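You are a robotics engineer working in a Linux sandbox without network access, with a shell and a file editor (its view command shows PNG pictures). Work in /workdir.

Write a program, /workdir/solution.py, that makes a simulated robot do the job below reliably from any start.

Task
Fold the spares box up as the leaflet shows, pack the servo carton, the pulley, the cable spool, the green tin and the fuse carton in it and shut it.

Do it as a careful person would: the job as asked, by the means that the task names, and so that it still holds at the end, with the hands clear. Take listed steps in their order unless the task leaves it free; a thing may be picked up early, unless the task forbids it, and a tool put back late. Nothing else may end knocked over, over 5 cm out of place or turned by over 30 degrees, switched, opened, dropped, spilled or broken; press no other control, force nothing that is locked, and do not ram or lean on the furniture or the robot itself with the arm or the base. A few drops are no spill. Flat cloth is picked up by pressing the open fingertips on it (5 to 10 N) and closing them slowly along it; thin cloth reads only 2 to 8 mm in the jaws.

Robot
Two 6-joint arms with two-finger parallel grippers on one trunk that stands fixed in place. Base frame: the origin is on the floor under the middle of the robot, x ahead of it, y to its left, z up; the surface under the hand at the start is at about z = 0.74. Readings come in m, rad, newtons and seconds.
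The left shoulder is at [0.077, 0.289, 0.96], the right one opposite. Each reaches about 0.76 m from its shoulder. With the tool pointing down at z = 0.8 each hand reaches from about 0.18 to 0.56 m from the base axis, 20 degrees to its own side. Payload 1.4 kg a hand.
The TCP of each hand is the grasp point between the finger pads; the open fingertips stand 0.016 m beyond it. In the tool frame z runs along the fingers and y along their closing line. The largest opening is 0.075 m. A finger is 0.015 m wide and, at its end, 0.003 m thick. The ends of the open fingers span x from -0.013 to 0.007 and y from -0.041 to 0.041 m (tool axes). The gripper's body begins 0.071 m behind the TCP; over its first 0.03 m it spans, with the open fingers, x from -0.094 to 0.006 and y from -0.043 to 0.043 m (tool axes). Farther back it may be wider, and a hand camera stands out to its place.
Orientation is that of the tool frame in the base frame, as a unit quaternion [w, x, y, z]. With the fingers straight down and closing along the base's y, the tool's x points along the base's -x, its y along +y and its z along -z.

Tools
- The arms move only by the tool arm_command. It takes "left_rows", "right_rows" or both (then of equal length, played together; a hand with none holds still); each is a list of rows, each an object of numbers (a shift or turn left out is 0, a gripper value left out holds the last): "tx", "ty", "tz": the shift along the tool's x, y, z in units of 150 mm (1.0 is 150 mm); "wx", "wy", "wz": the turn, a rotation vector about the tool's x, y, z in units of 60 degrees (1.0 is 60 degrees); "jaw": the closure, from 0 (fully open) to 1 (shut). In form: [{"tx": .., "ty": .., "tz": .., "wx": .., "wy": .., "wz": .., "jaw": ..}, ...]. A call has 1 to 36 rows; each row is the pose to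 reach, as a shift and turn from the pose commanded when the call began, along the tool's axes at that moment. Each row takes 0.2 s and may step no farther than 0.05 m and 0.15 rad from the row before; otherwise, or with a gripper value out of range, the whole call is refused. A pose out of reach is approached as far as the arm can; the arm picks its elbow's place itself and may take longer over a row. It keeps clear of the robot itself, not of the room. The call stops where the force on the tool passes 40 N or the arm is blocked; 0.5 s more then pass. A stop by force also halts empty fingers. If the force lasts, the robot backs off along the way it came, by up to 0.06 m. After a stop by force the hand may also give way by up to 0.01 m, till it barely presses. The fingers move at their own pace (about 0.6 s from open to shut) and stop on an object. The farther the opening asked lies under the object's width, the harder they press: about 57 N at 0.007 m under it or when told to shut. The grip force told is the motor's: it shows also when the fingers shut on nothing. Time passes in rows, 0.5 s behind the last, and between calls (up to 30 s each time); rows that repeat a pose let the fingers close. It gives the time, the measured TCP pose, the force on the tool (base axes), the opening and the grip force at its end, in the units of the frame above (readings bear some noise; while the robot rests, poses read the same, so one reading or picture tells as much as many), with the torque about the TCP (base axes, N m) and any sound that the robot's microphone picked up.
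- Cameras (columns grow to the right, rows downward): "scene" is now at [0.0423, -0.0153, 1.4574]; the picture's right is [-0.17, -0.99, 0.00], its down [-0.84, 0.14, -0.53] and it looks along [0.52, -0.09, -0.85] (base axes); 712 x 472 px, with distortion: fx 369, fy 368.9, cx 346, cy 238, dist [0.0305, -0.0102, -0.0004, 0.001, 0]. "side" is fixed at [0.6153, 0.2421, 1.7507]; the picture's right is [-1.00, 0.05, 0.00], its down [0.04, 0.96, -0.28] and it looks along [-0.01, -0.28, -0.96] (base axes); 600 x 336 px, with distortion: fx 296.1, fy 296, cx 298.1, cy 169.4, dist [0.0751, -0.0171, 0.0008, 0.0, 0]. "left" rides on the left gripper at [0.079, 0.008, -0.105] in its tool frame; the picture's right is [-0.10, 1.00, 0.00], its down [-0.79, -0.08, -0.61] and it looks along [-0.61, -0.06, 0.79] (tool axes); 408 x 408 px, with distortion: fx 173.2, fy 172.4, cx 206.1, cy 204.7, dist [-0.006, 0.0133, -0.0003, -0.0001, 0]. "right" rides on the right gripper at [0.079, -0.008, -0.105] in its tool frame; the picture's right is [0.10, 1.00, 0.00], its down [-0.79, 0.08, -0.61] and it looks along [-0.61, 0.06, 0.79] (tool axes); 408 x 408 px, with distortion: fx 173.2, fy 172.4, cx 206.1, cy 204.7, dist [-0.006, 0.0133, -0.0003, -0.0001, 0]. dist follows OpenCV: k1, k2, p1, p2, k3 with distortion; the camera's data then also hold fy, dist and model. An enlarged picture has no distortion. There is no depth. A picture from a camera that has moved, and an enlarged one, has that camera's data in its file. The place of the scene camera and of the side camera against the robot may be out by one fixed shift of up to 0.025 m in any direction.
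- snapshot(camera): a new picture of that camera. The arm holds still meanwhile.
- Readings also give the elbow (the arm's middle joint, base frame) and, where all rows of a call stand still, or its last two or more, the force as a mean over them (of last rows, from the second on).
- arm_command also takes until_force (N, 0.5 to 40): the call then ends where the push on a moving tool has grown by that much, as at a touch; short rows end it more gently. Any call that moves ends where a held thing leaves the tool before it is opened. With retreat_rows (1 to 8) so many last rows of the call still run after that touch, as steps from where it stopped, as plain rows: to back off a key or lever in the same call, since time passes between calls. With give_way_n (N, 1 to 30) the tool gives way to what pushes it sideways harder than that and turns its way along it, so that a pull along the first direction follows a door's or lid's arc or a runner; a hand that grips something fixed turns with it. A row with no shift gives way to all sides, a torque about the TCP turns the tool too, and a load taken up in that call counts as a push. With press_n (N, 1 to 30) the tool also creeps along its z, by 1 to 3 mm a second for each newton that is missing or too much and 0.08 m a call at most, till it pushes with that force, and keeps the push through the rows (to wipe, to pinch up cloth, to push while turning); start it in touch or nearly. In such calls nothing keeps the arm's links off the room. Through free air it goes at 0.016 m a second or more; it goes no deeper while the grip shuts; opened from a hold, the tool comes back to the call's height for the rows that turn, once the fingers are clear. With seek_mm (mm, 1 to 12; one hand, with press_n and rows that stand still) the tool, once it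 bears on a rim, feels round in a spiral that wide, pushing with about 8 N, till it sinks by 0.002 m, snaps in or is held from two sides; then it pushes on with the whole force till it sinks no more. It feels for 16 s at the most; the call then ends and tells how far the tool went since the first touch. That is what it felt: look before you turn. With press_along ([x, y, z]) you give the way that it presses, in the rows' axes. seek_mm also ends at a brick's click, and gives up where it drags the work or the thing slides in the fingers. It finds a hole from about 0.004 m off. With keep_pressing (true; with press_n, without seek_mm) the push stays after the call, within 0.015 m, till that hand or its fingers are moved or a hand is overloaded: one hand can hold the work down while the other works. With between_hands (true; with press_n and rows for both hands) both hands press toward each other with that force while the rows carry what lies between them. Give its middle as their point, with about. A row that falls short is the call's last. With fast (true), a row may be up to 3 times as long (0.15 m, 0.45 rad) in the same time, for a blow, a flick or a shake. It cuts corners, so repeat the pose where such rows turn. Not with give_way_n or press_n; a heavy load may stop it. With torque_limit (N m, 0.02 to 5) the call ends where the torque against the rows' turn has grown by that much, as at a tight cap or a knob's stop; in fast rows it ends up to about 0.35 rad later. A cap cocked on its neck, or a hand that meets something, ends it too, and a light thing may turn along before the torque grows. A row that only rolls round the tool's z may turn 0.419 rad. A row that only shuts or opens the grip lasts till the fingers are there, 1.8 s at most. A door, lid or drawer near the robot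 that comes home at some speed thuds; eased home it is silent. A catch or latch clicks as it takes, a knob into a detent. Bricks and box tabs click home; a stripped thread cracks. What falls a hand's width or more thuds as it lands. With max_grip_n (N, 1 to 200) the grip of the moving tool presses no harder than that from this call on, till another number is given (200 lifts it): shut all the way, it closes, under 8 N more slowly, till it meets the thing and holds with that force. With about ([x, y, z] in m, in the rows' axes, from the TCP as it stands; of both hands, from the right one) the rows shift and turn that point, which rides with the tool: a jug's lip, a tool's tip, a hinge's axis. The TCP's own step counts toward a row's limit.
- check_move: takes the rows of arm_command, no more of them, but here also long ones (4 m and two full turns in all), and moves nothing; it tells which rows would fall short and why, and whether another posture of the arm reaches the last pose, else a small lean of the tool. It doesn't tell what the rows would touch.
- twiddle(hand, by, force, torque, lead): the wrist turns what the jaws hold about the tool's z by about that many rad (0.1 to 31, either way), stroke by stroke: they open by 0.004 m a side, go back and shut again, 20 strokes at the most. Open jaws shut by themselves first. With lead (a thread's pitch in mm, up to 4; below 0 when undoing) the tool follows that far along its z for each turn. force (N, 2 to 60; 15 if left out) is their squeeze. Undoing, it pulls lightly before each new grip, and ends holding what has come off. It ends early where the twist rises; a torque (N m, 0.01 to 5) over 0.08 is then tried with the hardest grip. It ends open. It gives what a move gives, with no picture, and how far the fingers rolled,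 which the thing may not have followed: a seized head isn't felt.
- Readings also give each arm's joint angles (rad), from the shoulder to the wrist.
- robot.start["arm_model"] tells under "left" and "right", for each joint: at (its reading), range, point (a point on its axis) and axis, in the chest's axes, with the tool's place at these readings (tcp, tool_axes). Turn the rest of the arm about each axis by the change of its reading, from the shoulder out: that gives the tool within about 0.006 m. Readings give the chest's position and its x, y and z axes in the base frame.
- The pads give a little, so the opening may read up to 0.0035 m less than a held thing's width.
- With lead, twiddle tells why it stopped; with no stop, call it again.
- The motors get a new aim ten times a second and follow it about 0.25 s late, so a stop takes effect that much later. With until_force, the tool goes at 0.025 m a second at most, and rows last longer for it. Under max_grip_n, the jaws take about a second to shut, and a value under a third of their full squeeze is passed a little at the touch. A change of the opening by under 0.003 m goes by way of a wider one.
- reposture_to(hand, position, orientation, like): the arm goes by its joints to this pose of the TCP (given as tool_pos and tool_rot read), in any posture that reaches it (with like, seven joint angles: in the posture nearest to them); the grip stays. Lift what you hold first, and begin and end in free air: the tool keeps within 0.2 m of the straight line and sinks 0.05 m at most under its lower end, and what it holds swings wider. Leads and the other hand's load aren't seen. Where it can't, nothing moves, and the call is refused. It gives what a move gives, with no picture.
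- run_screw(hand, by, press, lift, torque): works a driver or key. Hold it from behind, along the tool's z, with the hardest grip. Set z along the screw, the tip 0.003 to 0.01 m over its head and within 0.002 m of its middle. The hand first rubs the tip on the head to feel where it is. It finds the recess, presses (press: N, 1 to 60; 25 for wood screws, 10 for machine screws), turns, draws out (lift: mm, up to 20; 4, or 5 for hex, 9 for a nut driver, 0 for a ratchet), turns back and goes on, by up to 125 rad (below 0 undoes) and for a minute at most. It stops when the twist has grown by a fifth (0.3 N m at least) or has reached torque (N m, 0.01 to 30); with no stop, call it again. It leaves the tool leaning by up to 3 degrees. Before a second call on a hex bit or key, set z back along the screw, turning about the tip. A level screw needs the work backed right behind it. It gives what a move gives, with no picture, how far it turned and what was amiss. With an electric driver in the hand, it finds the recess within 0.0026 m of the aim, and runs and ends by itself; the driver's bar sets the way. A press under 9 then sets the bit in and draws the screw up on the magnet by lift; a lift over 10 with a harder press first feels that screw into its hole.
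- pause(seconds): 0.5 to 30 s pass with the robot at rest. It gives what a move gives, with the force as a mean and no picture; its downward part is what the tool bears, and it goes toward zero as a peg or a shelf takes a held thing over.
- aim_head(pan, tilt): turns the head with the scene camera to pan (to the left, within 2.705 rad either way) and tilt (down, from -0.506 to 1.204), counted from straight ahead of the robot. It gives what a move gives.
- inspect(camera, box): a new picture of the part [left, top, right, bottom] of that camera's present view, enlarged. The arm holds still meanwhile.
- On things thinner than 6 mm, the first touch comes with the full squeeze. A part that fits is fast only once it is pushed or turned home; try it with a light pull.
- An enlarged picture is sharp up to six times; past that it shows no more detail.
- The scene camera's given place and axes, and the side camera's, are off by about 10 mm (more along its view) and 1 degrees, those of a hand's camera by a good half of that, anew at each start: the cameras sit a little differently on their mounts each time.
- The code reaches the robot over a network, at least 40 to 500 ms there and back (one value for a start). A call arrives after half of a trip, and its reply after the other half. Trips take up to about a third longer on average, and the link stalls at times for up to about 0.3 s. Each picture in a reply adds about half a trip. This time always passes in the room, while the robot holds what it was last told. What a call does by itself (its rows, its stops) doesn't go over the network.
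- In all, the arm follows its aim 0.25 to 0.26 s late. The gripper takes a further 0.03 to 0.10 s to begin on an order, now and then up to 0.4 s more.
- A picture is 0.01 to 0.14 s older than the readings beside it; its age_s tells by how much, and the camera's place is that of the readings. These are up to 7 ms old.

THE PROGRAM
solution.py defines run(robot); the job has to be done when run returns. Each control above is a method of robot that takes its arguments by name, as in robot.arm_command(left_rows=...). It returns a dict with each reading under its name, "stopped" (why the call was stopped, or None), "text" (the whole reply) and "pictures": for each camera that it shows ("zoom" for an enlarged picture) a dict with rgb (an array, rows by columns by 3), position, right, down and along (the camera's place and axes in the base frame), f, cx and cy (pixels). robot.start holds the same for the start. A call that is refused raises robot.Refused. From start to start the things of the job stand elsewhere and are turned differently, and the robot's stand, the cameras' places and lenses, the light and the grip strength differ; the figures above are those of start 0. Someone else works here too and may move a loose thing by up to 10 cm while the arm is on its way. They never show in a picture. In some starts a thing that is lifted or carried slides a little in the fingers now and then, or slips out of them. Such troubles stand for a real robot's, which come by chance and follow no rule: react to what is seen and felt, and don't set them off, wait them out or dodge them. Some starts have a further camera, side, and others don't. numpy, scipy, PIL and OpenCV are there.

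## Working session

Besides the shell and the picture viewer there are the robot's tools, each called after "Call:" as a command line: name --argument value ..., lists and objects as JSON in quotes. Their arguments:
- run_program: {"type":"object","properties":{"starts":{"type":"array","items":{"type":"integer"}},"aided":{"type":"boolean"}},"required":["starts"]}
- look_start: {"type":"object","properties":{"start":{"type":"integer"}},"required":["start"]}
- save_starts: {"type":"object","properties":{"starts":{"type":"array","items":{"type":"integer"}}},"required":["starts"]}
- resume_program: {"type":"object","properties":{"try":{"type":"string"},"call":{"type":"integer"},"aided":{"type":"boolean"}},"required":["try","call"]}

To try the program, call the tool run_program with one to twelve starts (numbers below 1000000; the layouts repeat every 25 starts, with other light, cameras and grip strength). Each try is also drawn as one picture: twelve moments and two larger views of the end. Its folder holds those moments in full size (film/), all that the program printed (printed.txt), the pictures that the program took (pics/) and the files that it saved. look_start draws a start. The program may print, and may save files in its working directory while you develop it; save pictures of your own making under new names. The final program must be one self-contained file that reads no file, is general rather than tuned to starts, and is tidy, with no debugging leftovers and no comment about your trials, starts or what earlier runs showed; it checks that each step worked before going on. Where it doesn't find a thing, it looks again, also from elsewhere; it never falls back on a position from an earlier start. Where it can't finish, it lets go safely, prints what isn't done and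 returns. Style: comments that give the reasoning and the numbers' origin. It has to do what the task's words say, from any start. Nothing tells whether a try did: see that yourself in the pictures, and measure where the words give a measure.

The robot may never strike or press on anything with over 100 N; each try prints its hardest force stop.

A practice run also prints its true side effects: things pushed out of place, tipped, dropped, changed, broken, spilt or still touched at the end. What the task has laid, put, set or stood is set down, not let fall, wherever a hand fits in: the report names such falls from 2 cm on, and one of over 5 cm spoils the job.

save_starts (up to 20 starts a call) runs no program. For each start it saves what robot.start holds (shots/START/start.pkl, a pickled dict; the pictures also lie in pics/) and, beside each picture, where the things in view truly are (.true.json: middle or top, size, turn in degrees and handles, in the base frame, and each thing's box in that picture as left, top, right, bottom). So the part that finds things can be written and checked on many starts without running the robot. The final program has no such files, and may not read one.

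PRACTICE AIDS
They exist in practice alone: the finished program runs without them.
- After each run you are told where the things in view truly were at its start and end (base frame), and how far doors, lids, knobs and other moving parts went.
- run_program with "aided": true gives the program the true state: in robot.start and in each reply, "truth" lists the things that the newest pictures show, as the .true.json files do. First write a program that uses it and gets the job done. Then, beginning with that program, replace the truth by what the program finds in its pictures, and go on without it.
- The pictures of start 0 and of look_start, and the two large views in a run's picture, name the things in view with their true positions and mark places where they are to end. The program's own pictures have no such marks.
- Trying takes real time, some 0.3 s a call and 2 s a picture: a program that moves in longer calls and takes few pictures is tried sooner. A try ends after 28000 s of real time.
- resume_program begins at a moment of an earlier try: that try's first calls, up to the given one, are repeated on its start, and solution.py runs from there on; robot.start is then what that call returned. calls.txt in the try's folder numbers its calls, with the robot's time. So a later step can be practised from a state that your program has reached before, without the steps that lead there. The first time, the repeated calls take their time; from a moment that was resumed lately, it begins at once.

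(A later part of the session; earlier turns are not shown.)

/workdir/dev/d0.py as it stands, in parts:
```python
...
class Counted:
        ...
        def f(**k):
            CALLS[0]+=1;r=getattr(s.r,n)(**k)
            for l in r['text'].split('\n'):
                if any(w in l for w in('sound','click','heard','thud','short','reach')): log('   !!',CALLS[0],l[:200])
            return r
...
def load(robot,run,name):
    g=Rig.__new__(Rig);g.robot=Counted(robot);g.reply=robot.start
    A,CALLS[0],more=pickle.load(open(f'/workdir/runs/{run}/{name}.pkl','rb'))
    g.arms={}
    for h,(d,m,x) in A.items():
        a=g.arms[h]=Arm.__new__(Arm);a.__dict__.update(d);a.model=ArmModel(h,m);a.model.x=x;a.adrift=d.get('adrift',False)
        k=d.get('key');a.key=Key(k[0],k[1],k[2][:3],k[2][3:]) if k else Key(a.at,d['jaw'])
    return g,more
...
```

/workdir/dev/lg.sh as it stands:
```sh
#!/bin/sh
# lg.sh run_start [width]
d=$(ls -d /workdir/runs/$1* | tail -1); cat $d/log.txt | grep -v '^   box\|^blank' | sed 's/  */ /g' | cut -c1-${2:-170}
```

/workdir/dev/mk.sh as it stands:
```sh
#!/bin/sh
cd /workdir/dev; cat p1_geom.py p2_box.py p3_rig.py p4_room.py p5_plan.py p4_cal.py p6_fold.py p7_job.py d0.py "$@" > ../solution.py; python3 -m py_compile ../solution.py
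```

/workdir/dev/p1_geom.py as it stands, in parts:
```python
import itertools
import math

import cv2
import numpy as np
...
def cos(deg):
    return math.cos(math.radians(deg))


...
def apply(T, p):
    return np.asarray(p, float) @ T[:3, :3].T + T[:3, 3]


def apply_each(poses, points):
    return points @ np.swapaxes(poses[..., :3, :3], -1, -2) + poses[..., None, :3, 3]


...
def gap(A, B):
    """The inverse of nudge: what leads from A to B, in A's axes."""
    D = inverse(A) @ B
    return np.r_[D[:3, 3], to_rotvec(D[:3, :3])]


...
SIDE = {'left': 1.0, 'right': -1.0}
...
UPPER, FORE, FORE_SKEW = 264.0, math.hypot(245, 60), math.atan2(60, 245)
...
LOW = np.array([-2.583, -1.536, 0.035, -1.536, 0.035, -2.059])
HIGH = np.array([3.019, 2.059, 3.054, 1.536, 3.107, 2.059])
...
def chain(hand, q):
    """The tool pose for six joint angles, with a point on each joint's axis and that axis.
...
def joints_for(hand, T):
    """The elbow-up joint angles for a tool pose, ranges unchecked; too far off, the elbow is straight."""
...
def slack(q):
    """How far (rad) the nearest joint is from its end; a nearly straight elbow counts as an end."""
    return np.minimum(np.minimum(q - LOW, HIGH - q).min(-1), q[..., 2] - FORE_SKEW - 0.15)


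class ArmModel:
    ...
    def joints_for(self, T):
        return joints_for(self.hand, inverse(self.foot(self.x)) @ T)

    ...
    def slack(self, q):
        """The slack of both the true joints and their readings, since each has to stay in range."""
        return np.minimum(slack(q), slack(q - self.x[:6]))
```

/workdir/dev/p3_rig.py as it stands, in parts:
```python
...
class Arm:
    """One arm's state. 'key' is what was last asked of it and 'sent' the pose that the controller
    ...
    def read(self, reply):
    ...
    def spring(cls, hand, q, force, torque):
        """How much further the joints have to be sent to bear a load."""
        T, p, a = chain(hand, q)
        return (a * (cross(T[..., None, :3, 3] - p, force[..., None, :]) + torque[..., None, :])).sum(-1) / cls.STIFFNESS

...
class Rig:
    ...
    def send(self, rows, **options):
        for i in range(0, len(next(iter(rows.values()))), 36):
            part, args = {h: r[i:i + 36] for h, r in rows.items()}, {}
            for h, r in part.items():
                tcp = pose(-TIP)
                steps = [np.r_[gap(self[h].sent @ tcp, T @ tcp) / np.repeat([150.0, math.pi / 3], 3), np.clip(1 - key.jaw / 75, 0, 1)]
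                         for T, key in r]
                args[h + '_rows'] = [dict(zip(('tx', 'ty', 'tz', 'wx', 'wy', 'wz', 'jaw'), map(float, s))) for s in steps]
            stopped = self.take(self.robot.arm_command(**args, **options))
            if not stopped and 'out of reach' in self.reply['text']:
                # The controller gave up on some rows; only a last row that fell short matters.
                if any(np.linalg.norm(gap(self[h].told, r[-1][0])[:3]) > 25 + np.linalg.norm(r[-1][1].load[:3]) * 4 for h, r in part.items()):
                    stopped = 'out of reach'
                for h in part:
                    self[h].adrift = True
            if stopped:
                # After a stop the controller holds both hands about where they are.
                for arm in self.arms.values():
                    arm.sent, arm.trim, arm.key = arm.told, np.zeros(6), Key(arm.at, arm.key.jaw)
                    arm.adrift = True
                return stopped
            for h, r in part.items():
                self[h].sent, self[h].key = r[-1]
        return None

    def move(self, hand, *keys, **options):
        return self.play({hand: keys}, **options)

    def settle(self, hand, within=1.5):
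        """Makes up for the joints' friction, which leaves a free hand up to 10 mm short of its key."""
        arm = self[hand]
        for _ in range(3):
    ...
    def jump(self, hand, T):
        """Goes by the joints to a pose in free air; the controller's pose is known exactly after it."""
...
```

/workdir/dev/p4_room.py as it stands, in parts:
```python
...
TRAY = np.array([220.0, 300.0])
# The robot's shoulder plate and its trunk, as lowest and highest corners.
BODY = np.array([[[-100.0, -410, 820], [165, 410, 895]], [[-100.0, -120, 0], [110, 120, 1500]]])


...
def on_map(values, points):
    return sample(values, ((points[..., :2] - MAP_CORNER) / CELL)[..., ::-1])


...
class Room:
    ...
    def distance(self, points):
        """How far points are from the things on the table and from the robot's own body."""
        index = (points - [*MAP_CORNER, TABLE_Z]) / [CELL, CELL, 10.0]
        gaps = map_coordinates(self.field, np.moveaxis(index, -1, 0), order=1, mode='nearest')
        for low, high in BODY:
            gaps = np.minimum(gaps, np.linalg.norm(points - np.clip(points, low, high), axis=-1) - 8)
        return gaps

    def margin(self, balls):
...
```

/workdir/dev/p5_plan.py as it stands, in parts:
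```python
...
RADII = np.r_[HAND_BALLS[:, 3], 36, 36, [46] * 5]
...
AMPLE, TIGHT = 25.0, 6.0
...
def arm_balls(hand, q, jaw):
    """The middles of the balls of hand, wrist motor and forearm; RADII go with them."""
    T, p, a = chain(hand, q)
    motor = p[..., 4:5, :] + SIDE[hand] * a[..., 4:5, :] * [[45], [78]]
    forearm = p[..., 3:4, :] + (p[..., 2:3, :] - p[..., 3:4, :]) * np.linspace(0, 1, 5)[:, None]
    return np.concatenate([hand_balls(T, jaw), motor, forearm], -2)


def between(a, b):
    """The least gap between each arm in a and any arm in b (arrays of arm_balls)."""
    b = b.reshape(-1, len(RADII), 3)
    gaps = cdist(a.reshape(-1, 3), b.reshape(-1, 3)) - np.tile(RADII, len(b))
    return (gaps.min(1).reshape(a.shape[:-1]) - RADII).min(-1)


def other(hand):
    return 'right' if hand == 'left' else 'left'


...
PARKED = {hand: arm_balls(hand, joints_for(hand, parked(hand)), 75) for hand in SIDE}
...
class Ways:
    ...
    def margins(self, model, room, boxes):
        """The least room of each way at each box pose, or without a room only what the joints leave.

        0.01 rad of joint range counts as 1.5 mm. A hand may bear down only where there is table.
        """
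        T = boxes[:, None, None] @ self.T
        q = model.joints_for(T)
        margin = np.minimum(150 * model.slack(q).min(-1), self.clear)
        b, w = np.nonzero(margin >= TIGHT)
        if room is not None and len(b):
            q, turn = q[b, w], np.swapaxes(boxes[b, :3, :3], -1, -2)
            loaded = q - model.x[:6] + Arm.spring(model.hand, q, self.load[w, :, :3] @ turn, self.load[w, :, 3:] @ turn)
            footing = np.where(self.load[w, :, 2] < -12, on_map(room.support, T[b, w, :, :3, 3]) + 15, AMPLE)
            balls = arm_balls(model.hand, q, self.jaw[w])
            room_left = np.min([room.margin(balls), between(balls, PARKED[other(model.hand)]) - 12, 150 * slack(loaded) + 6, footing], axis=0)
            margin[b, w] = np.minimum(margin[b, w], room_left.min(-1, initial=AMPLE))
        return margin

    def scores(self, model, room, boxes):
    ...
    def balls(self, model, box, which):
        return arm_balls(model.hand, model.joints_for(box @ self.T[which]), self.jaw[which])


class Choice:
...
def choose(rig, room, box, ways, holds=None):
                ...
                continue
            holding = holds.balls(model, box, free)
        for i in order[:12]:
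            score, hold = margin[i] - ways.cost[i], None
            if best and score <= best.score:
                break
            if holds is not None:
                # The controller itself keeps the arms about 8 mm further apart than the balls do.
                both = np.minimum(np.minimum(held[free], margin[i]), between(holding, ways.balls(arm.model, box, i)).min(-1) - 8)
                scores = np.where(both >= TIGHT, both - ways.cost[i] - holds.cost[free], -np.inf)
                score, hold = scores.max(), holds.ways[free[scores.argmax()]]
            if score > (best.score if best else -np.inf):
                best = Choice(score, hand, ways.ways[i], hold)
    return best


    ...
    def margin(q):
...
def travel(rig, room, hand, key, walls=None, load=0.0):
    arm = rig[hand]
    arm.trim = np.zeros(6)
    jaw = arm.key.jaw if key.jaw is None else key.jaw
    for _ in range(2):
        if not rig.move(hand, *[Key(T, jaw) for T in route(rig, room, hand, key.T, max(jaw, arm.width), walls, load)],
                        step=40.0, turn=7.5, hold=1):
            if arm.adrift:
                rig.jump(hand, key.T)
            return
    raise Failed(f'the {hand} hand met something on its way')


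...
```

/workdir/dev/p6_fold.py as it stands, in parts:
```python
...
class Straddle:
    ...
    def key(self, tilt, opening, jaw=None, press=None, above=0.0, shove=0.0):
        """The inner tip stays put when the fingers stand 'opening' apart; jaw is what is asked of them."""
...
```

```bash
cd /workdir/dev; cat > t17.py <<'EOF'
exec(open('/workdir/dev/base.py').read())
import re
D=sum([pickle.load(open(f,'rb')) for f in glob.glob('/workdir/runs/055_*/probe.pkl')],[])
from collections import Counter
def parse(t):
    m=re.search(r'short: row (\d+).*?\(row (\d+): (.*?); short by ([\d.]+) m',t)
    return (int(m[1])-1,m[3],float(m[4])*1000) if m else None
print(Counter(parse(d[3]) and parse(d[3])[1] for d in D))
def dists(h,q,jaw):
    b=arm_balls(h,q,75*(1-jaw))
    return np.array([(np.linalg.norm(b-np.clip(b,lo,hi),axis=-1)-RADII) for lo,hi in BODY]),b
if __name__=='__main__':
  rows=[]
  for h,Q,jaw,t in D:
    p=parse(t)
    if p and 'body' in p[1]:
        d,b=dists(h,Q[p[0]],jaw);d0,_=dists(h,Q[p[0]-1],jaw);k=np.unravel_index(d.argmin(),d.shape)
        rows.append((k[0],k[1],d.min(),d0.min(),*(b[k[1]]*[1,SIDE[h],1]),Q[p[0]][2]*100,Q[p[0]][3]*100,p[2]))
  rows=np.array(sorted(rows))
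  for k in np.unique(rows[:,:2],axis=0):
    r=rows[(rows[:,:2]==k).all(1)];print(k,len(r),np.percentile(r[:,2],[0,25,50,75,100]))
  print(rows[rows[:,2]>25].round())
  ok=[min(dists(h,q,jaw)[0].min() for q in Q[3:]) for h,Q,jaw,t in D if not parse(t)];print(np.percentile(ok,[0,1,5,10,25,50]))
EOF
python3 t17.py
```

```text
Counter({None: 305, "the arm would meet the robot's body": 205, 'the arm would meet the other arm': 9, 'joint 6 at its end (1 is at the shoulder)': 1})
[0. 0.] 17 [-14.   -6.2   0.5  26.6  36. ]
[0. 1.] 5 [-11.7  -8.2  -7.2  -3.8   5.6]
[0. 2.] 2 [-17.  -14.8 -12.7 -10.5  -8.4]
[0. 3.] 2 [-14.3  -8.9  -3.5   2.    7.4]
[0. 4.] 6 [-16.  -14.8 -10.9  -5.    7. ]
[0. 5.] 26 [-14.   -3.5   8.9  22.3  71.9]
[0. 6.] 5 [-14.  -11.1  -5.6  11.4  12.3]
[0. 7.] 3 [-16.1 -15.7 -15.2 -10.1  -4.9]
[0. 8.] 1 [-16. -16. -16. -16. -16.]
[0. 9.] 8 [-16.  -14.1  -8.7  -4.2   1.1]
[ 0. 10.] 3 [2.1 5.4 8.7 9.  9.2]
[ 0. 11.] 6 [-1.8 11.7 17.7 24.5 26.3]
[ 0. 12.] 10 [-24.  -15.1  -6.3  14.8  27.7]
[ 0. 13.] 4 [-22.2 -13.2  -3.9   2.7   3.3]
[ 0. 15.] 2 [-6.3 -2.6  1.1  4.8  8.6]
[ 0. 17.] 1 [-2.2 -2.2 -2.2 -2.2 -2.2]
[ 0. 18.] 38 [-20.  -20.  -20.  -10.6  23. ]
[ 0. 21.] 1 [-23.4 -23.4 -23.4 -23.4 -23.4]
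[ 1. 18.] 5 [-20. -20. -20. -20. -20.]
[ 1. 19.] 1 [5.6 5.6 5.6 5.6 5.6]
[ 1. 20.] 3 [-36.  -30.3 -24.7 -18.7 -12.8]
[ 1. 21.] 11 [-46.  -46.  -46.  -26.1  -4.9]
[ 1. 22.] 5 [-45.3 -36.7 -34.  -27.1   0.8]
[ 1. 23.] 8 [-46.  -42.3 -20.8  -1.8   1.3]
[ 1. 24.] 16 [-46.  -39.8 -25.7 -19.4   1. ]
[ 1. 25.] 16 [-46.  -43.3 -38.6 -23.9 -17.3]
[[  0.   0.  27.  36. 196. 279. 921. 255.  91.  10.]
 [  0.   0.  28.  33. 158. 314. 937. 257. 117.   5.]
 [  0.   0.  32.  40. 188. 280. 934. 256. 108.   5.]
 [  0.   0.  35.  45. 193. 450. 863. 216. 103.   7.]
 [  0.   0.  36.  41. 215. 410. 837. 200. 117.   8.]
 [  0.   5.  27.  35. 206. 145. 880. 195. 122.   4.]
 [  0.   5.  28.  34. 197. 434. 808. 229.  76.   4.]
 [  0.   5.  29.  37. 208. 338. 871. 232. 114.   8.]
 [  0.   5.  29.  35. 183. 237. 934. 248. 109.   8.]
 [  0.   5.  31.  39. 210. 247. 822. 229. 104.   5.]
 [  0.   5.  72.  80. 239. 296. 938. 244.  92.   5.]
 [  0.  11.  25.  32. 205. 438. 856. 229.  79.   7.]
 [  0.  11.  26.  35. 211. 289. 915. 242.  94.   3.]
 [  0.  12.  27.  34. 192. 453. 834. 208. 104.   9.]
 [  0.  12.  28.  38. 203. 445. 827. 212. 106.   3.]]
[-46.  -46.  -35.1 -20.   -1.8  17.5]
```

```bash
cd /workdir/dev; cat > t18.py <<'EOF'
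exec(open('/workdir/dev/t17.py').read().split("if __name__")[0])
from scipy.optimize import minimize
def balls(h,q,jaw):
    w=75*(1-jaw);T=chain(h,q)[0];b=arm_balls(h,q,w)
    tips=apply_each(T,np.array([[0,w/2+2,-4],[0,-w/2-2,-4]]))
    return np.concatenate([b,tips],-2)*[1,SIDE[h],1]
R=np.r_[RADII,5,5]
hit=[];free=[]
for h,Q,jaw,t in D:
    p=parse(t)
    if p and 'body' in p[1]: hit.append(balls(h,Q[p[0]],jaw));free.append(balls(h,Q[p[0]-2:p[0]],jaw))
    elif not p: free.append(balls(h,Q[-12::3+0][-4:],jaw));free.append(balls(h,Q[-1:],jaw))
hit=np.array(hit);free=np.concatenate(free)
def sd(b,lo,hi):
    c=(np.array(lo)+hi)/2;e=(np.array(hi)-lo)/2;d=np.abs(b-c)-e
    return np.linalg.norm(np.maximum(d,0),axis=-1)+np.minimum(d.max(-1),0)
def model(b,x):
    return np.stack([sd(b,[-100,-x[1],x[2]],[x[0],x[1],x[3]]),sd(b,[-100,-x[5],0],[x[4],x[5],1500]),sd(b,[-100,x[7],850],[x[6],x[8],x[9]])],-1)-R[:,None]
def loss(x):
    a=model(hit,x).min((1,2));f=model(free,x).min((1,2))
    return np.log1p((np.maximum(a-x[10],0)/4)**2).sum()*3+np.log1p((np.maximum(x[10]-f,0)/4)**2).sum()
x=np.array([165,410,820,895,60,100,100,250,350,1000,5.])
for _ in range(3): x=minimize(loss,x,method='Powell').x
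print(x,loss(x));a=model(hit,x);f=model(free,x).min((1,2))
print(np.percentile(a.min((1,2)),[0,5,25,50,75,90,95,99,100]),np.percentile(f,[0,.5,1,2,5,10]))
for i in np.argsort(-a.min((1,2)))[:14]:
    k=np.unravel_index(a[i].argmin(),a[i].shape);print(k[0],k[1],round(a[i].min()),hit[i,k[0]],'cam',hit[i,18],'tip',hit[i,-1])
print(Counter(np.unravel_index(m.argmin(),m.shape)[1] for m in a))
EOF
python3 t18.py
```

```text
Counter({None: 305, "the arm would meet the robot's body": 205, 'the arm would meet the other arm': 9, 'joint 6 at its end (1 is at the shoulder)': 1})
[ 190.6  455.7  770.8  885.3   19.7  100.   147.4  218.6  346.7 1001.9  -23.9] 437.35601459316274
[-49.7 -42.1 -35.6 -29.6 -22.7 -12.7  -8.7  -2.2   2. ] [-47.4 -37.8 -35.1 -31.7 -27.2 -22.6]
27 0 2 [197.6 322.5 829.8] cam [202.7 385.5 969.8] tip [197.6 322.5 829.8]
27 0 -1 [194.4 164.  852.1] cam [228.1 210.2 994.7] tip [194.4 164.  852.1]
27 0 -2 [193.5 344.2 838.6] cam [228.9 210.3 905.3] tip [193.5 344.2 838.6]
27 0 -3 [193.1 235.5 793.2] cam [274.6 156.  896.4] tip [193.1 235.5 793.2]
27 0 -4 [191.2 389.6 870.8] cam [106.6 379.6 998.6] tip [191.2 389.6 870.8]
0 0 -5 [199.4 -81.  864.7] cam [220.9  45.5 902.3] tip [197.2 -87.4 829. ]
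5 0 -6 [199.  376.2 885.3] cam [199.5 263.6 957.6] tip [191.3 373.5 850.6]
27 0 -6 [189.7 113.  869.4] cam [ 127.2  122.3 1009.5] tip [189.7 113.  869.4]
0 0 -7 [ 198.1 -173.7  881.8] cam [256.1 -88.1 966.8] tip [ 219.4 -188.6  856.4]
26 0 -8 [146.8 232.8 882.6] cam [  70.9  237.4 1021.8] tip [185.3 287.8 924.2]
10 2 -9 [162.8 296.2 983.1] cam [ 144.4  196.7 1029.3] tip [199.  265.2 903.1]
11 0 -9 [205.5 438.3 856. ] cam [161.7 535.7 887.2] tip [184.4 443.4 766.5]
27 0 -9 [168.7  45.4 881.1] cam [ 44.7  71.  968.2] tip [168.7  45.4 881.1]
12 0 -10 [204.5  35.9 861.7] cam [249.4 184.7 924.6] tip [202.1 130.2 788.9]
Counter({np.int64(0): 176, np.int64(2): 27, np.int64(1): 2})
```

```bash
cd /workdir/dev; cat > t18.py <<'EOF'
exec(open('/workdir/dev/t17.py').read().split("if __name__")[0])
from scipy.optimize import minimize
hit=[];free=[]
def tp(h,q): 
    T,p,a=chain(h,q);M=np.diag([1,SIDE[h],1,1]);return M@T@M,p*[1,SIDE[h],1]
for h,Q,jaw,t in D:
    p=parse(t)
    if p and 'body' in p[1]: hit.append(tp(h,Q[p[0]]));free+=[tp(h,Q[p[0]-1]),tp(h,Q[p[0]-3])]
    elif not p: free+=[tp(h,Q[-1]),tp(h,Q[-4])]
H=[np.array(v) for v in zip(*hit)];F=[np.array(v) for v in zip(*free)]
def sd(b,lo,hi):
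    c=(np.array(lo)+hi)/2;e=(np.array(hi)-lo)/2;d=np.abs(b-c)-e
    return np.linalg.norm(np.maximum(d,0),axis=-1)+np.minimum(d.max(-1),0)
im=np.full((800,1500,3),255,'u1')
for (T,p),col in((F,(0,170,0)),(H,(0,0,255))):
    for t,pp in zip(T,p):
        a=t[:3,3];b=apply(t,[-20,0,-90])
        if col[1] and min(a[0],b[0])>260: continue
        for f in(lambda v:(int(v[0]*2-100),int((1050-v[2])*2)),lambda v:(int(1150-v[1]*1.1),int(800-(v[0]-50)*2.2))):
            cv2.circle(im,f(a),3,col,-1)
            if col[2]: cv2.line(im,f(a),f(b),(170,170,255))
cv2.rectangle(im,(0,310),(230,460),(0,0,0));cv2.imwrite('a.png',im)
EOF
python3 t18.py
```

```text
Counter({None: 305, "the arm would meet the robot's body": 205, 'the arm would meet the other arm': 9, 'joint 6 at its end (1 is at the shoulder)': 1})
```

View /workdir/dev/a.png

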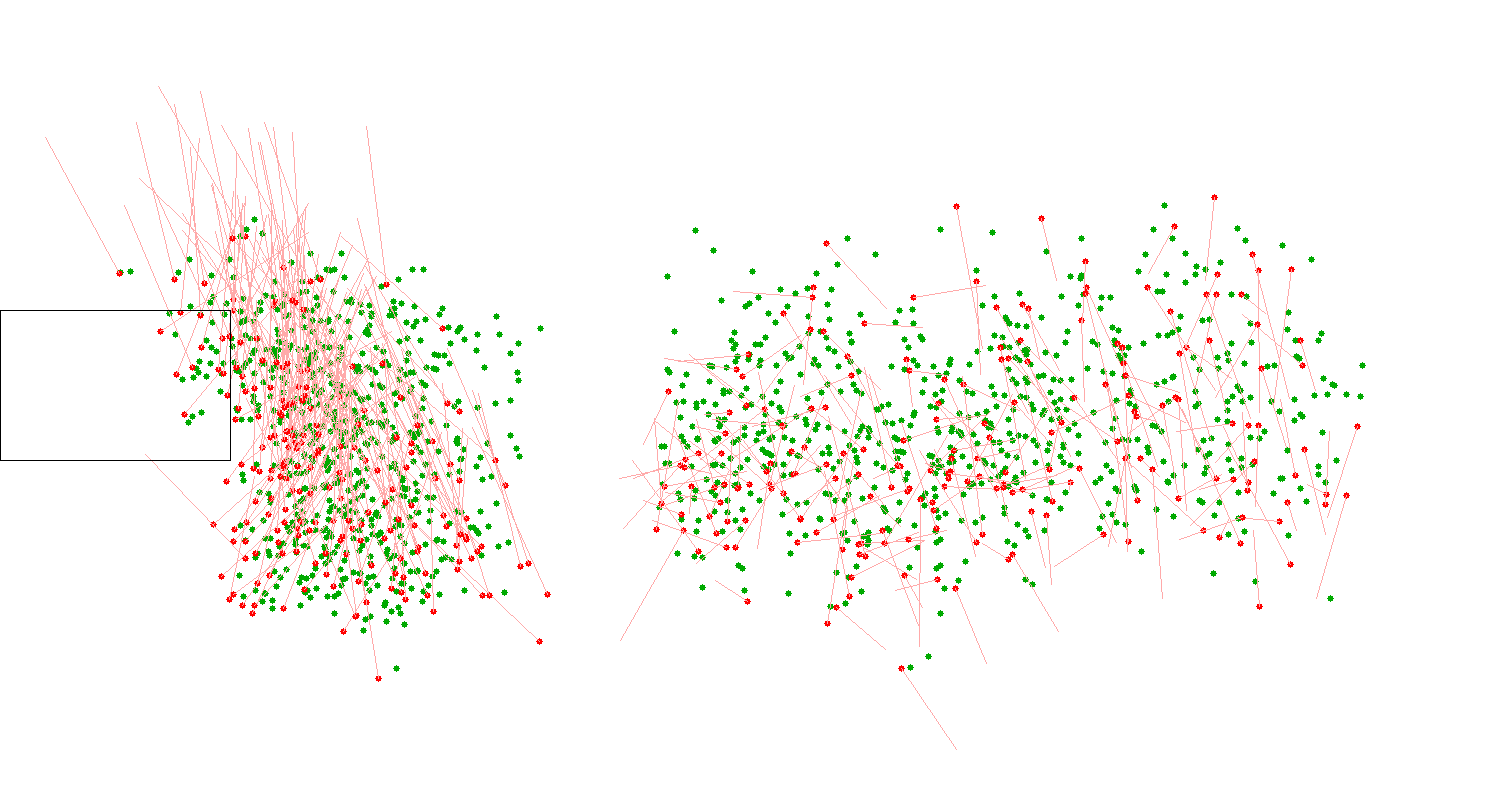

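```bash
cd /workdir/dev; cat > t18.py <<'EOF'
exec(open('/workdir/dev/t17.py').read().split("if __name__")[0])
from scipy.optimize import minimize,differential_evolution
def balls(h,q):
    T=chain(h,q)[0];b=arm_balls(h,q,75)
    tips=apply_each(T,np.array([[0,39,-4],[0,-39,-4]]))
    return np.concatenate([b,tips],-2)*[1,SIDE[h],1]
R=np.r_[RADII,5,5]
hit=[];free=[];hq=[]
for h,Q,jaw,t in D:
    p=parse(t)
    if p and 'body' in p[1]: hit.append(balls(h,Q[p[0]]));free.append(balls(h,Q[p[0]-1]));hq.append(Q[p[0]])
    elif not p: free.append(balls(h,Q[-1]))
hit=np.array(hit);free=np.array(free)
def sd(b,lo,hi):
    c=(np.array(lo)+hi)/2;e=(np.array(hi)-lo)/2;d=np.abs(b-c)-e
    return np.linalg.norm(np.maximum(d,0),axis=-1)+np.minimum(d.max(-1),0)
grp=np.r_[[0]*10,[1]*6,[2]*3,[3]*2,[4]*5,5,5]
def model(b,x):
    return np.stack([sd(b,[-100,-x[1],x[2]],[x[0],x[1],x[3]]),sd(b,[-100,-x[5],0],[x[4],x[5],x[10]]),sd(b,[-100,x[7],850],[x[6],x[8],x[9]])],-1)-(R+np.r_[0,x[11:16]][grp])[:,None]
def loss(x):
    a=model(hit,x).min((1,2));f=model(free,x).min((1,2))
    return np.log1p((np.maximum(a,0)/4)**2).sum()+np.log1p((np.maximum(-f,0)/4)**2).sum()
r=differential_evolution(loss,[(120,220),(350,520),(700,900),(860,960),(0,200),(30,200),(60,220),(150,300),(300,450),(900,1100),(900,1500)]+[(-60,40)]*5,popsize=6,maxiter=250,seed=1,polish=False)
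x=r.x
print(x,loss(x));a=model(hit,x);f=model(free,x).min((1,2))
print(np.percentile(a.min((1,2)),[0,5,25,50,75,90,95,99,100]),np.percentile(f,[0,.5,1,2,5,10]))
for i in np.argsort(-a.min((1,2)))[:14]:
    k=np.unravel_index(a[i].argmin(),a[i].shape);print(k[0],k[1],round(a[i].min()),hit[i,k[0]],'cam',hit[i,18],'tip',hit[i,-1],hq[i])
print(Counter(int(np.unravel_index(m.argmin(),m.shape)[1]) for m in a))
EOF
time python3 t18.py
```

```text
Counter({None: 305, "the arm would meet the robot's body": 205, 'the arm would meet the other arm': 9, 'joint 6 at its end (1 is at the shoulder)': 1})
[ 161.7  435.3  789.5  860.     8.1   74.5  114.   248.7  336.9 1026.5  909.4  -43.5   -9.3   16.   -48.3    0.3] 46.30744497701846
[-19.7 -12.6  -7.6  -4.   -1.2   2.    5.2  11.6  16.3] [-16.9  -7.1  -4.6  -3.6  -1.9   0.4]
18 2 16 [141.  291.7 970.6] cam [141.  291.7 970.6] tip [190.3 292.4 819.9] [-0.3  0.1  2.5  0.8  1.1  0.1]
18 2 12 [ 93.3 225.6 963.9] cam [ 93.3 225.6 963.9] tip [192.9 145.2 870.3] [ 0.5 -0.4  2.6  0.7  1.4  0.3]
5 0 12 [172.6 458.5 831.3] cam [ 75.1 377.4 891.8] tip [176.9 452.5 796.3] [-0.8 -0.3  2.8  0.4  1.4 -0.4]
1 2 10 [138.1 292.4 955.9] cam [ 144.4  196.7 1029.3] tip [233.2 253.6 911. ] [-0.2 -0.7  2.6  1.1  1.4  1. ]
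18 2 10 [ 71.7 228.2 977. ] cam [ 71.7 228.2 977. ] tip [222.1 208.1 931.3] [ 1.2 -0.4  2.4  0.9  2.2  0.4]
4 0 10 [ 88.6 -53.5 885.8] cam [ 215.8  -28.9 1018.4] tip [200.   35.3 874.3] [ 1.5  0.4  2.   0.9  2.  -1.7]
18 0 8 [180.8 -12.5 833.3] cam [180.8 -12.5 833.3] tip [268.5  87.6 747.1] [0.9 0.4 2.3 0.2 2.  1.6]
18 0 8 [180.7 -30.3 854.9] cam [180.7 -30.3 854.9] tip [319.3 -57.1 782.7] [0.9 0.5 2.1 0.1 1.8 1.2]
18 0 8 [ 180.6 -172.6  851.8] cam [ 180.6 -172.6  851.8] tip [255.3 -53.5 778.6] [1.1 1.  1.  1.3 2.  1.8]
5 0 6 [ 158.2 -129.6  880.3] cam [ 225.5 -101.9 1000.5] tip [ 179.1 -143.1  854.6] [ 1.5  0.6  1.6  0.5  1.9 -1.4]
18 0 5 [ 57.2 406.6 876. ] cam [ 57.2 406.6 876. ] tip [196.4 423.  802. ] [-1.5  0.7  2.3  0.8  0.9 -0.4]
18 0 5 [177.1 -60.9 808.2] cam [177.1 -60.9 808.2] tip [324.  -97.4 760.9] [1.1 0.7 1.9 0.1 2.1 1.1]
1 0 4 [180.  355.4 817.4] cam [ 90.8 355.5 898.9] tip [197.7 461.5 849. ] [ 0.1  0.   2.9  0.1  2.5 -0.2]
2 0 4 [ 153.1 -143.2  880.8] cam [256.1 -88.1 966.8] tip [ 236.3 -215.8  874.9] [ 1.4  0.6  1.6  0.4  1.8 -1.2]
Counter({0: 177, 2: 28})
real	1m28.682s
user	1m28.705s
sys	0m0.143s
```

```bash
cd /workdir/dev; ./lg.sh 054_start16 130 | head -78 | grep -v '^ fit'; ./lg.sh 054_start9 130 | grep -v '^ fit' | head -50
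```

```text
cal [336.9 110.5 -83.5] 0.94 [ 0. 0.2 0.4 0.4 -0.5 1.1 -0.4 1.4 16.5 -0.1 0.1 0.4] [ 0.2 -0.8 -0.5 1.4 0.1 1.2 1. -3.1 1.4 -0.5 -0
saved cal after call 47
== right side left 19 cost 0.0 None t 91
 rest 0 box (343 111 741 -84 0)
52 stroke 67 at(118 -0 9) lag(2 0 5) w61.1 F(6 1 19) rs=29 box (343 109 741 -84 0) 
 rest 7 rs=9 box (343 112 741 -84 0)
58 stroke 62 at(112 -1 13) lag(3 1 7) w50.6 F(6 -1 17) rs=47 box (343 116 741 -84 0) 
 rest 22 rs=24 box (343 121 742 -84 0)
64 stroke 57 at(111 -1 14) lag(-1 1 4) w48.2 F(2 1 18) rs=70 
 rest 32 rs=34 box (342 128 741 -85 0)
70 stroke 49 at(104 -1 11) lag(-1 1 5) w37.2 F(2 2 19) rs=95 box (343 126 741 -85 0) 
72 held at(97 -2 8) lag(-4 2 4) w21.8 F(4 0 17) rs=117 
 rest 67 rs=68 box (342 136 742 -86 0)
78 over 145 at(82 -1 9) lag(-1 1 1) w29.1 F(0 0 18) rs=137 rbe=-6 rfe=-6 
 rest 81 rs=82 rbe=-0 rfe=-0 box (343 138 741 -86 0)
== left side left 18 cost 0.0 None t 178
 rest 0 
86 stroke 67 at(-119 1 13) lag(-1 -1 1) w62.6 F(-7 -0 20) ls=29 box (343 140 741 -86 0) 
 rest 7 ls=8
92 stroke 62 at(-112 3 17) lag(-2 -3 3) w52.8 F(-4 1 18) ls=50 box (344 136 741 -86 0) 
 rest 22 ls=24 box (343 134 741 -85 0)
97 stopped at(-122 -1 5) lag(0 0 0) w68.6 F(-0 0 0) stopped in row 12 (left hand): the force on the tool passed its limit 
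 rest 22 
103 stroke 56 at(-114 3 16) lag(5 -3 3) w47.5 F(-2 -2 17) ls=71 
105 held at(-111 3 15) lag(16 -3 -4) w37.8 F(-3 -0 19) ls=65 box (346 123 741 -85 0) 
 rest 31 ls=33 box (346 120 742 -84 0)
111 stroke 50 at(-108 3 15) lag(5 -3 2) w44.4 F(0 -2 19) ls=88 box (346 123 741 -85 0) 
113 held at(-99 3 10) lag(7 -3 2) w22.9 F(-2 -0 18) ls=117 
 rest 66 ls=68
119 over 145 at(-83 4 10) lag(3 -4 1) w30.0 F(1 1 19) ls=134 
 rest 78 ls=80
saved ph0 after call 122
== left back ear left 19 cost 4.2 (1.9, 0) t 282
128 holds at(44 -35 5) lag(-4 5 1) w0.2 F(0 0 17) 
131 bent at(-96 43 24) lag(5 -2 1) w0.1 F(0 -1 -1) lbe=158 ls=77 
133 held at(-92 40 25) lag(0 2 0) w0.1 F(0 1 -0) lbe=154 
136 left at(-75 54 85) lag(-2 4 1) w0.1 F(-0 0 -0) lbe=91 ls=74 
== right back ear right 17 cost 7.0 (1.1, 0) t 341
140 holds at(-43 -35 4) lag(3 5 0) w0.1 F(-1 -2 23) 
143 bent at(100 78 32) lag(-11 -37 -7) w0.2 F(1 6 1) rbe=77 rs=92 box (343 121 741 -86 0) 
FAILED the right back ear jammed 
== right back ear right 16 cost 6.4 (1.9, 0) t 402
153 holds at(-43 -33 6) lag(3 3 -1) w0.0 F(0 -0 19) rs=82 box (314 141 741 -93 0) 
156 bent at(93 38 22) lag(-5 -1 3) w0.2 F(-2 0 -0) rbe=156 rs=76 
158 held at(90 34 25) lag(-2 2 0) w0.2 F(-1 1 -0) rbe=153 
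161 left at(74 58 86) lag(3 3 -0) w0.2 F(-0 -1 0) rbe=90 rs=74 
place (360 100 160) (20 21 16 23) evals 192 cost 414
167 slid 12/12 at(72 158 20) lag(2 -0 -0) w2.3 F(0 1 2) ls=90 box (367 101 742 160 0) 
== right front ear left 21 cost 3.4 (1.1, 0) t 509
173 holds at(-39 35 3) lag(-1 -5 2) w0.2 F(1 0 17) ls=80 
176 bent at(81 -44 26) lag(-4 1 -0) w0.0 F(-1 -0 0) rfe=136 rs=82 
178 held at(79 -43 25) lag(-2 -1 1) w0.0 F(-1 -0 0) 
cal [ 469.7 -176.8 -115.6] 0.86 [-1.3 -0.8 -0.8 0.2 -1. -4.3 1.4 -1.5 3.4 0.2 0.5 -0.5] [ 0.8 -1. -0.1 -3. -0.5 2.4 0.4 -1.5 12.4 
saved cal after call 45
== right side right 21 cost 0.0 None t 86
 rest 0 box (461 -186 741 -117 0)
50 stroke 67 at(119 1 13) lag(1 -1 1) w62.2 F(7 -2 23) rs=29 
 rest 7 rs=8 box (462 -184 742 -117 0)
56 stroke 62 at(114 2 18) lag(1 -2 2) w56.4 F(5 1 20) rs=56 box (460 -186 741 -117 0) 
 rest 21 rs=24
62 stroke 57 at(112 2 17) lag(-2 -2 2) w48.7 F(3 -2 22) rs=74 box (459 -188 741 -116 0) 
 rest 32 rs=34 box (460 -185 742 -117 0)
67 stopped at(119 -4 6) lag(0 0 0) w62.7 F(-1 -1 24) stopped in row 13 (right hand): the force on the tool passed its limit
 rest 32 
73 stroke 49 at(104 6 15) lag(-1 -6 2) w39.0 F(1 -4 20) rs=97 box (459 -188 741 -116 0) 
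75 held at(96 6 11) lag(-4 -6 1) w22.4 F(1 -0 18) rs=120 
 rest 68 rs=70
81 over 145 at(85 8 11) lag(-4 -8 -0) w28.8 F(-0 -0 19) rs=135 
 rest 79 rs=80
== left side right 21 cost 4.0 None t 186
 rest 1 
FAILED the right arm cannot reach [525. -66. 762.] 
FAILED the right arm cannot reach [520. -70. 848.] 
FAILED the right arm cannot reach [520. -70. 848.] 
FAILED the right arm cannot reach [520. -70. 848.] 
FAILED the right arm cannot reach [520. -70. 848.] 
FAILED the right arm cannot reach [520. -70. 848.] 
CRASH un
 chain_from(j,0)
 File "solution.py", line 2118, in chain_from
 j.work(ph,*PHASES[k+1:k+3]);keep(f'ph{k}',j)
 File "solution.py", line 1777, in work
 self.clear()
 File "solution.py", line 1683, in clear
 self.rig.move(hand, key, key, key, key.raised(min(80, 120 - height)), step=12, hold=1)
 File "solution.py", line 668, in move
 return self.play({hand: keys}, **options)
 File "solution.py", line 636, in play
 ends = {h: (rows[h][-1][0], self[h].order(key)) for h, key in goals.items()}
 File "solution.py", line 593, in order
 raise Failed(f'the {self.hand} arm cannot reach {np.round(key.T[:3, 3])}')
<run_path>.Failed: the right arm cannot reach [520. -70. 848.]
```

```bash
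cd /workdir/dev; cp -r . /tmp/dev_bak_ctx8 2>/dev/null; python3 - <<'EOF'
import re
def sub(f,a,b,n=1):
    s=open(f).read();assert a in s,(f,a);open(f,'w').write(s.replace(a,b) if n==0 else s.replace(a,b,n))
sub('p1_geom.py','import math\n','import math\nimport re\n')
sub('p1_geom.py','''    """How far (rad) the nearest joint is from its end; a nearly straight elbow counts as an end."""
    return np.minimum(np.minimum(q - LOW, HIGH - q).min(-1), q[..., 2] - FORE_SKEW - 0.15)''',
'''    """How far (rad) the nearest joint is from its end. The last 155 mm of the arm's stretch count as 1 rad."""
    stretch = (UPPER + FORE) * (1 - np.cos(np.maximum(q[..., 2] - FORE_SKEW, 0) / 2))
    return np.minimum(np.minimum(q - LOW, HIGH - q).min(-1), (stretch - 5) / 150)''')
sub('p4_room.py','''# The robot's shoulder plate and its trunk, as lowest and highest corners.
BODY = np.array([[[-100.0, -410, 820], [165, 410, 895]], [[-100.0, -120, 0], [110, 120, 1500]]])
''','''# The robot's shoulder plate, its trunk and the arms' feet, as lowest and highest corners. They are as
# large as check_move takes them to be.
BODY = np.array([[[-100.0, -440, 785], [168, 440, 895]], [[-100, -120, 0], [110, 120, 1500]],
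                 [[-100, 235, 850], [130, 350, 1030]], [[-100, -350, 850], [130, -235, 1030]]])


def from_body(points):
    return np.min([np.linalg.norm(points - np.clip(points, low, high), axis=-1) for low, high in BODY], axis=0)
''')
sub('p4_room.py','''        for low, high in BODY:
            gaps = np.minimum(gaps, np.linalg.norm(points - np.clip(points, low, high), axis=-1) - 8)
        return gaps
''','''        return np.minimum(gaps, from_body(points) - 8)
''')
sub('p3_rig.py','''            if not stopped and 'out of reach' in self.reply['text']:
                # The controller gave up on some rows; only a last row that fell short matters.
                if any(np.linalg.norm(gap(self[h].told, r[-1][0])[:3]) > 25 + np.linalg.norm(r[-1][1].load[:3]) * 4 for h, r in part.items()):
                    stopped = 'out of reach'
                for h in part:
                    self[h].adrift = True
            if stopped:''','''            if stopped:''')
sub('p3_rig.py','''                self[h].sent, self[h].key = r[-1]
        return None
''','''                self[h].sent, self[h].key = r[-1]
                # If the last row fell short, the controller holds some other pose than the one that was sent.
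                short = re.search(h + r' hand out of reach[^:]*: row ([\\d, ]+)', self.reply['text'])
                if short and int(short[1].split(',')[-1]) == len(r):
                    self[h].adrift, stopped = True, 'out of reach'
            if stopped:
                return stopped
        return None
''')
sub('p5_plan.py','''            q, turn = q[b, w], np.swapaxes(boxes[b, :3, :3], -1, -2)
            loaded = q - model.x[:6] + Arm.spring(model.hand, q, self.load[w, :, :3] @ turn, self.load[w, :, 3:] @ turn)
            footing = np.where(self.load[w, :, 2] < -12, on_map(room.support, T[b, w, :, :3, 3]) + 15, AMPLE)
            balls = arm_balls(model.hand, q, self.jaw[w])
            room_left = np.min([room.margin(balls), between(balls, PARKED[other(model.hand)]) - 12, 150 * slack(loaded) + 6, footing], axis=0)
            margin[b, w] = np.minimum(margin[b, w], room_left.min(-1, initial=AMPLE))
        return margin
''','''            q = q[b, w]
            sent = self.sent(model, q, boxes[b], w)
            footing = np.where(self.load[w, :, 2] < -12, on_map(room.support, T[b, w, :, :3, 3]) + 15, AMPLE)
            balls = arm_balls(model.hand, q, self.jaw[w])
            allowed = np.minimum(150 * slack(sent), (from_body(arm_balls(model.hand, sent, self.jaw[w])) - RADII).min(-1)) + TIGHT
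            room_left = np.min([room.margin(balls), between(balls, PARKED[other(model.hand)]) - 12, allowed, footing], axis=0)
            margin[b, w] = np.minimum(margin[b, w], room_left.min(-1, initial=AMPLE))
        return margin

    def sent(self, model, q, boxes, which):
        """The postures that are sent for these ways. They lie well beyond the true ones, and the controller checks them."""
        turn = np.swapaxes(boxes[..., :3, :3], -1, -2)
        return q - model.x[:6] + Arm.spring(model.hand, q, self.load[which, :, :3] @ turn, self.load[which, :, 3:] @ turn)
''')
sub('p5_plan.py','''        return arm_balls(model.hand, model.joints_for(box @ self.T[which]), self.jaw[which])
''','''        """The arm's balls as they truly are, and as the controller takes them to be."""
        q = model.joints_for(box @ self.T[which])
        return [arm_balls(model.hand, joints, self.jaw[which]) for joints in (q, self.sent(model, q, box, which))]
''')
sub('p5_plan.py','''                both = np.minimum(np.minimum(held[free], margin[i]), between(holding, ways.balls(arm.model, box, i)).min(-1) - 8)
''','''                true, sent = ways.balls(arm.model, box, i)
                apart = np.minimum(between(holding[0], true).min(-1) - 4, between(holding[1][:, -1], sent) - 8)
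                both = np.minimum(np.minimum(held[free], margin[i]), apart)
''')
sub('p5_plan.py','''    arm.trim = np.zeros(6)
    jaw = arm.key.jaw if key.jaw is None else key.jaw
    for _ in range(2):
''','''    arm.trim = np.zeros(6)
    jaw = arm.key.jaw if key.jaw is None else key.jaw
    for attempt in range(2):
        if attempt and rig.jump(hand, arm.at):
            break
''')
EOF
cat > t19.py <<'EOF'
exec(open('/workdir/dev/t17.py').read().split("if __name__")[0])
a=[];f=[];o=[]
for h,Q,jaw,t in D:
    p=parse(t)
    G=lambda q:(from_body(arm_balls(h,q,75))-RADII).min()
    if p and 'body' in p[1]: a.append(G(Q[p[0]]))
    elif p and 'other' in p[1]: o.append(between(arm_balls(h,Q[p[0]],75),PARKED[other(h)]))
    elif not p: f.append(G(Q[-1]))
print(np.sort(a)[-30:],np.percentile(f,[5,10,25,50]),np.array(o))
EOF
python3 t19.py; grep -h 'out of reach' /workdir/runs/054*/log.txt | head -8 | cut -c1-260
```

```text
Counter({None: 305, "the arm would meet the robot's body": 205, 'the arm would meet the other arm': 9, 'joint 6 at its end (1 is at the shoulder)': 1})
[-9.8 -9.7 -9.2 -9.1 -9.  -9.  -8.5 -8.5 -8.5 -8.1 -7.6 -7.5 -7.4 -7.3 -7.2 -6.8 -6.5 -6.  -5.9 -5.8 -4.  -3.8 -1.6 -1.3 -0.1  1.4  7.2  9.9 12.2 12.3] [-35.4 -20.1  -7.   12.7] [-16.2 -15.7 -19.8 -20.7  -5.8 -22.8 -20.8 -15.   16.6]
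   !! 214 right hand out of reach, approached as far as the arm can: row 10 (row 10: the arm would meet the robot's body; short by 0.04 m and 0.122 rad)
   !! 216 right hand out of reach, approached as far as the arm can: row 24 (row 24: joint 4 at its end (1 is at the shoulder); short by 0.017 m and 0.017 rad)
   !! 54 right hand out of reach, approached as far as the arm can: row 6 (row 6: the arm would meet the robot's body; short by 0.009 m and 0.017 rad)
   !! 58 right hand out of reach, approached as far as the arm can: row 3 (row 3: the arm would meet the robot's body; short by 0.011 m and 0.017 rad)
   !! 59 right hand out of reach, approached as far as the arm can: row 12 (row 12: the arm would meet the robot's body; short by 0.009 m and 0.035 rad)
   !! 60 right hand out of reach, approached as far as the arm can: row 1 (row 1: the arm would meet the robot's body; short by 0.012 m and 0.035 rad)
   !! 64 right hand out of reach, approached as far as the arm can: row 3 (row 3: the arm would meet the robot's body; short by 0.014 m and 0.017 rad)
   !! 65 right hand out of reach, approached as far as the arm can: row 4 (row 4: the arm would meet the robot's body; short by 0.008 m and 0.035 rad)
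```

```bash
cd /workdir/runs; for d in 054_start2 054_start6; do grep -n 'out of reach' $d/log.txt | head -4 | cut -c1-100; sed -n 52,66p $d/calls.txt | cut -c1-160; done; grep -h 'out of reach' 0*/log.txt | grep 'row [0-9]*, ' | head -3 | cut -c1-200
```

```text
25:   !! 54 right hand out of reach, approached as far as the arm can: row 6 (row 6: the arm would m
30:   !! 58 right hand out of reach, approached as far as the arm can: row 3 (row 3: the arm would m
31:   !! 59 right hand out of reach, approached as far as the arm can: row 12 (row 12: the arm would
32:   !! 60 right hand out of reach, approached as far as the arm can: row 1 (row 1: the arm would m
52 139.9 s arm_command
53 144.0 s arm_command
54 146.6 s arm_command
55 148.3 s arm_command
56 150.2 s arm_command
57 150.6 s snapshot
58 153.7 s arm_command
59 157.6 s arm_command
60 159.3 s arm_command
61 160.8 s arm_command
62 162.7 s arm_command
63 163.1 s snapshot
64 165.2 s arm_command
65 166.9 s arm_command
66 168.5 s arm_command
22:   !! 51 right hand out of reach, approached as far as the arm can: row 6 (row 6: the arm would m
26:   !! 55 right hand out of reach, approached as far as the arm can: row 8 (row 8: the arm would m
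52 117.8 s arm_command
53 119.5 s arm_command
54 119.8 s snapshot
55 123.2 s arm_command
56 129.2 s arm_command
57 130.2 s reposture_to
58 130.4 s snapshot
59 137.2 s arm_command
60 137.4 s snapshot
61 143.8 s arm_command
62 144.1 s snapshot
63 150.8 s arm_command
64 151.1 s snapshot
65 157.4 s arm_command
66 157.6 s snapshot
```

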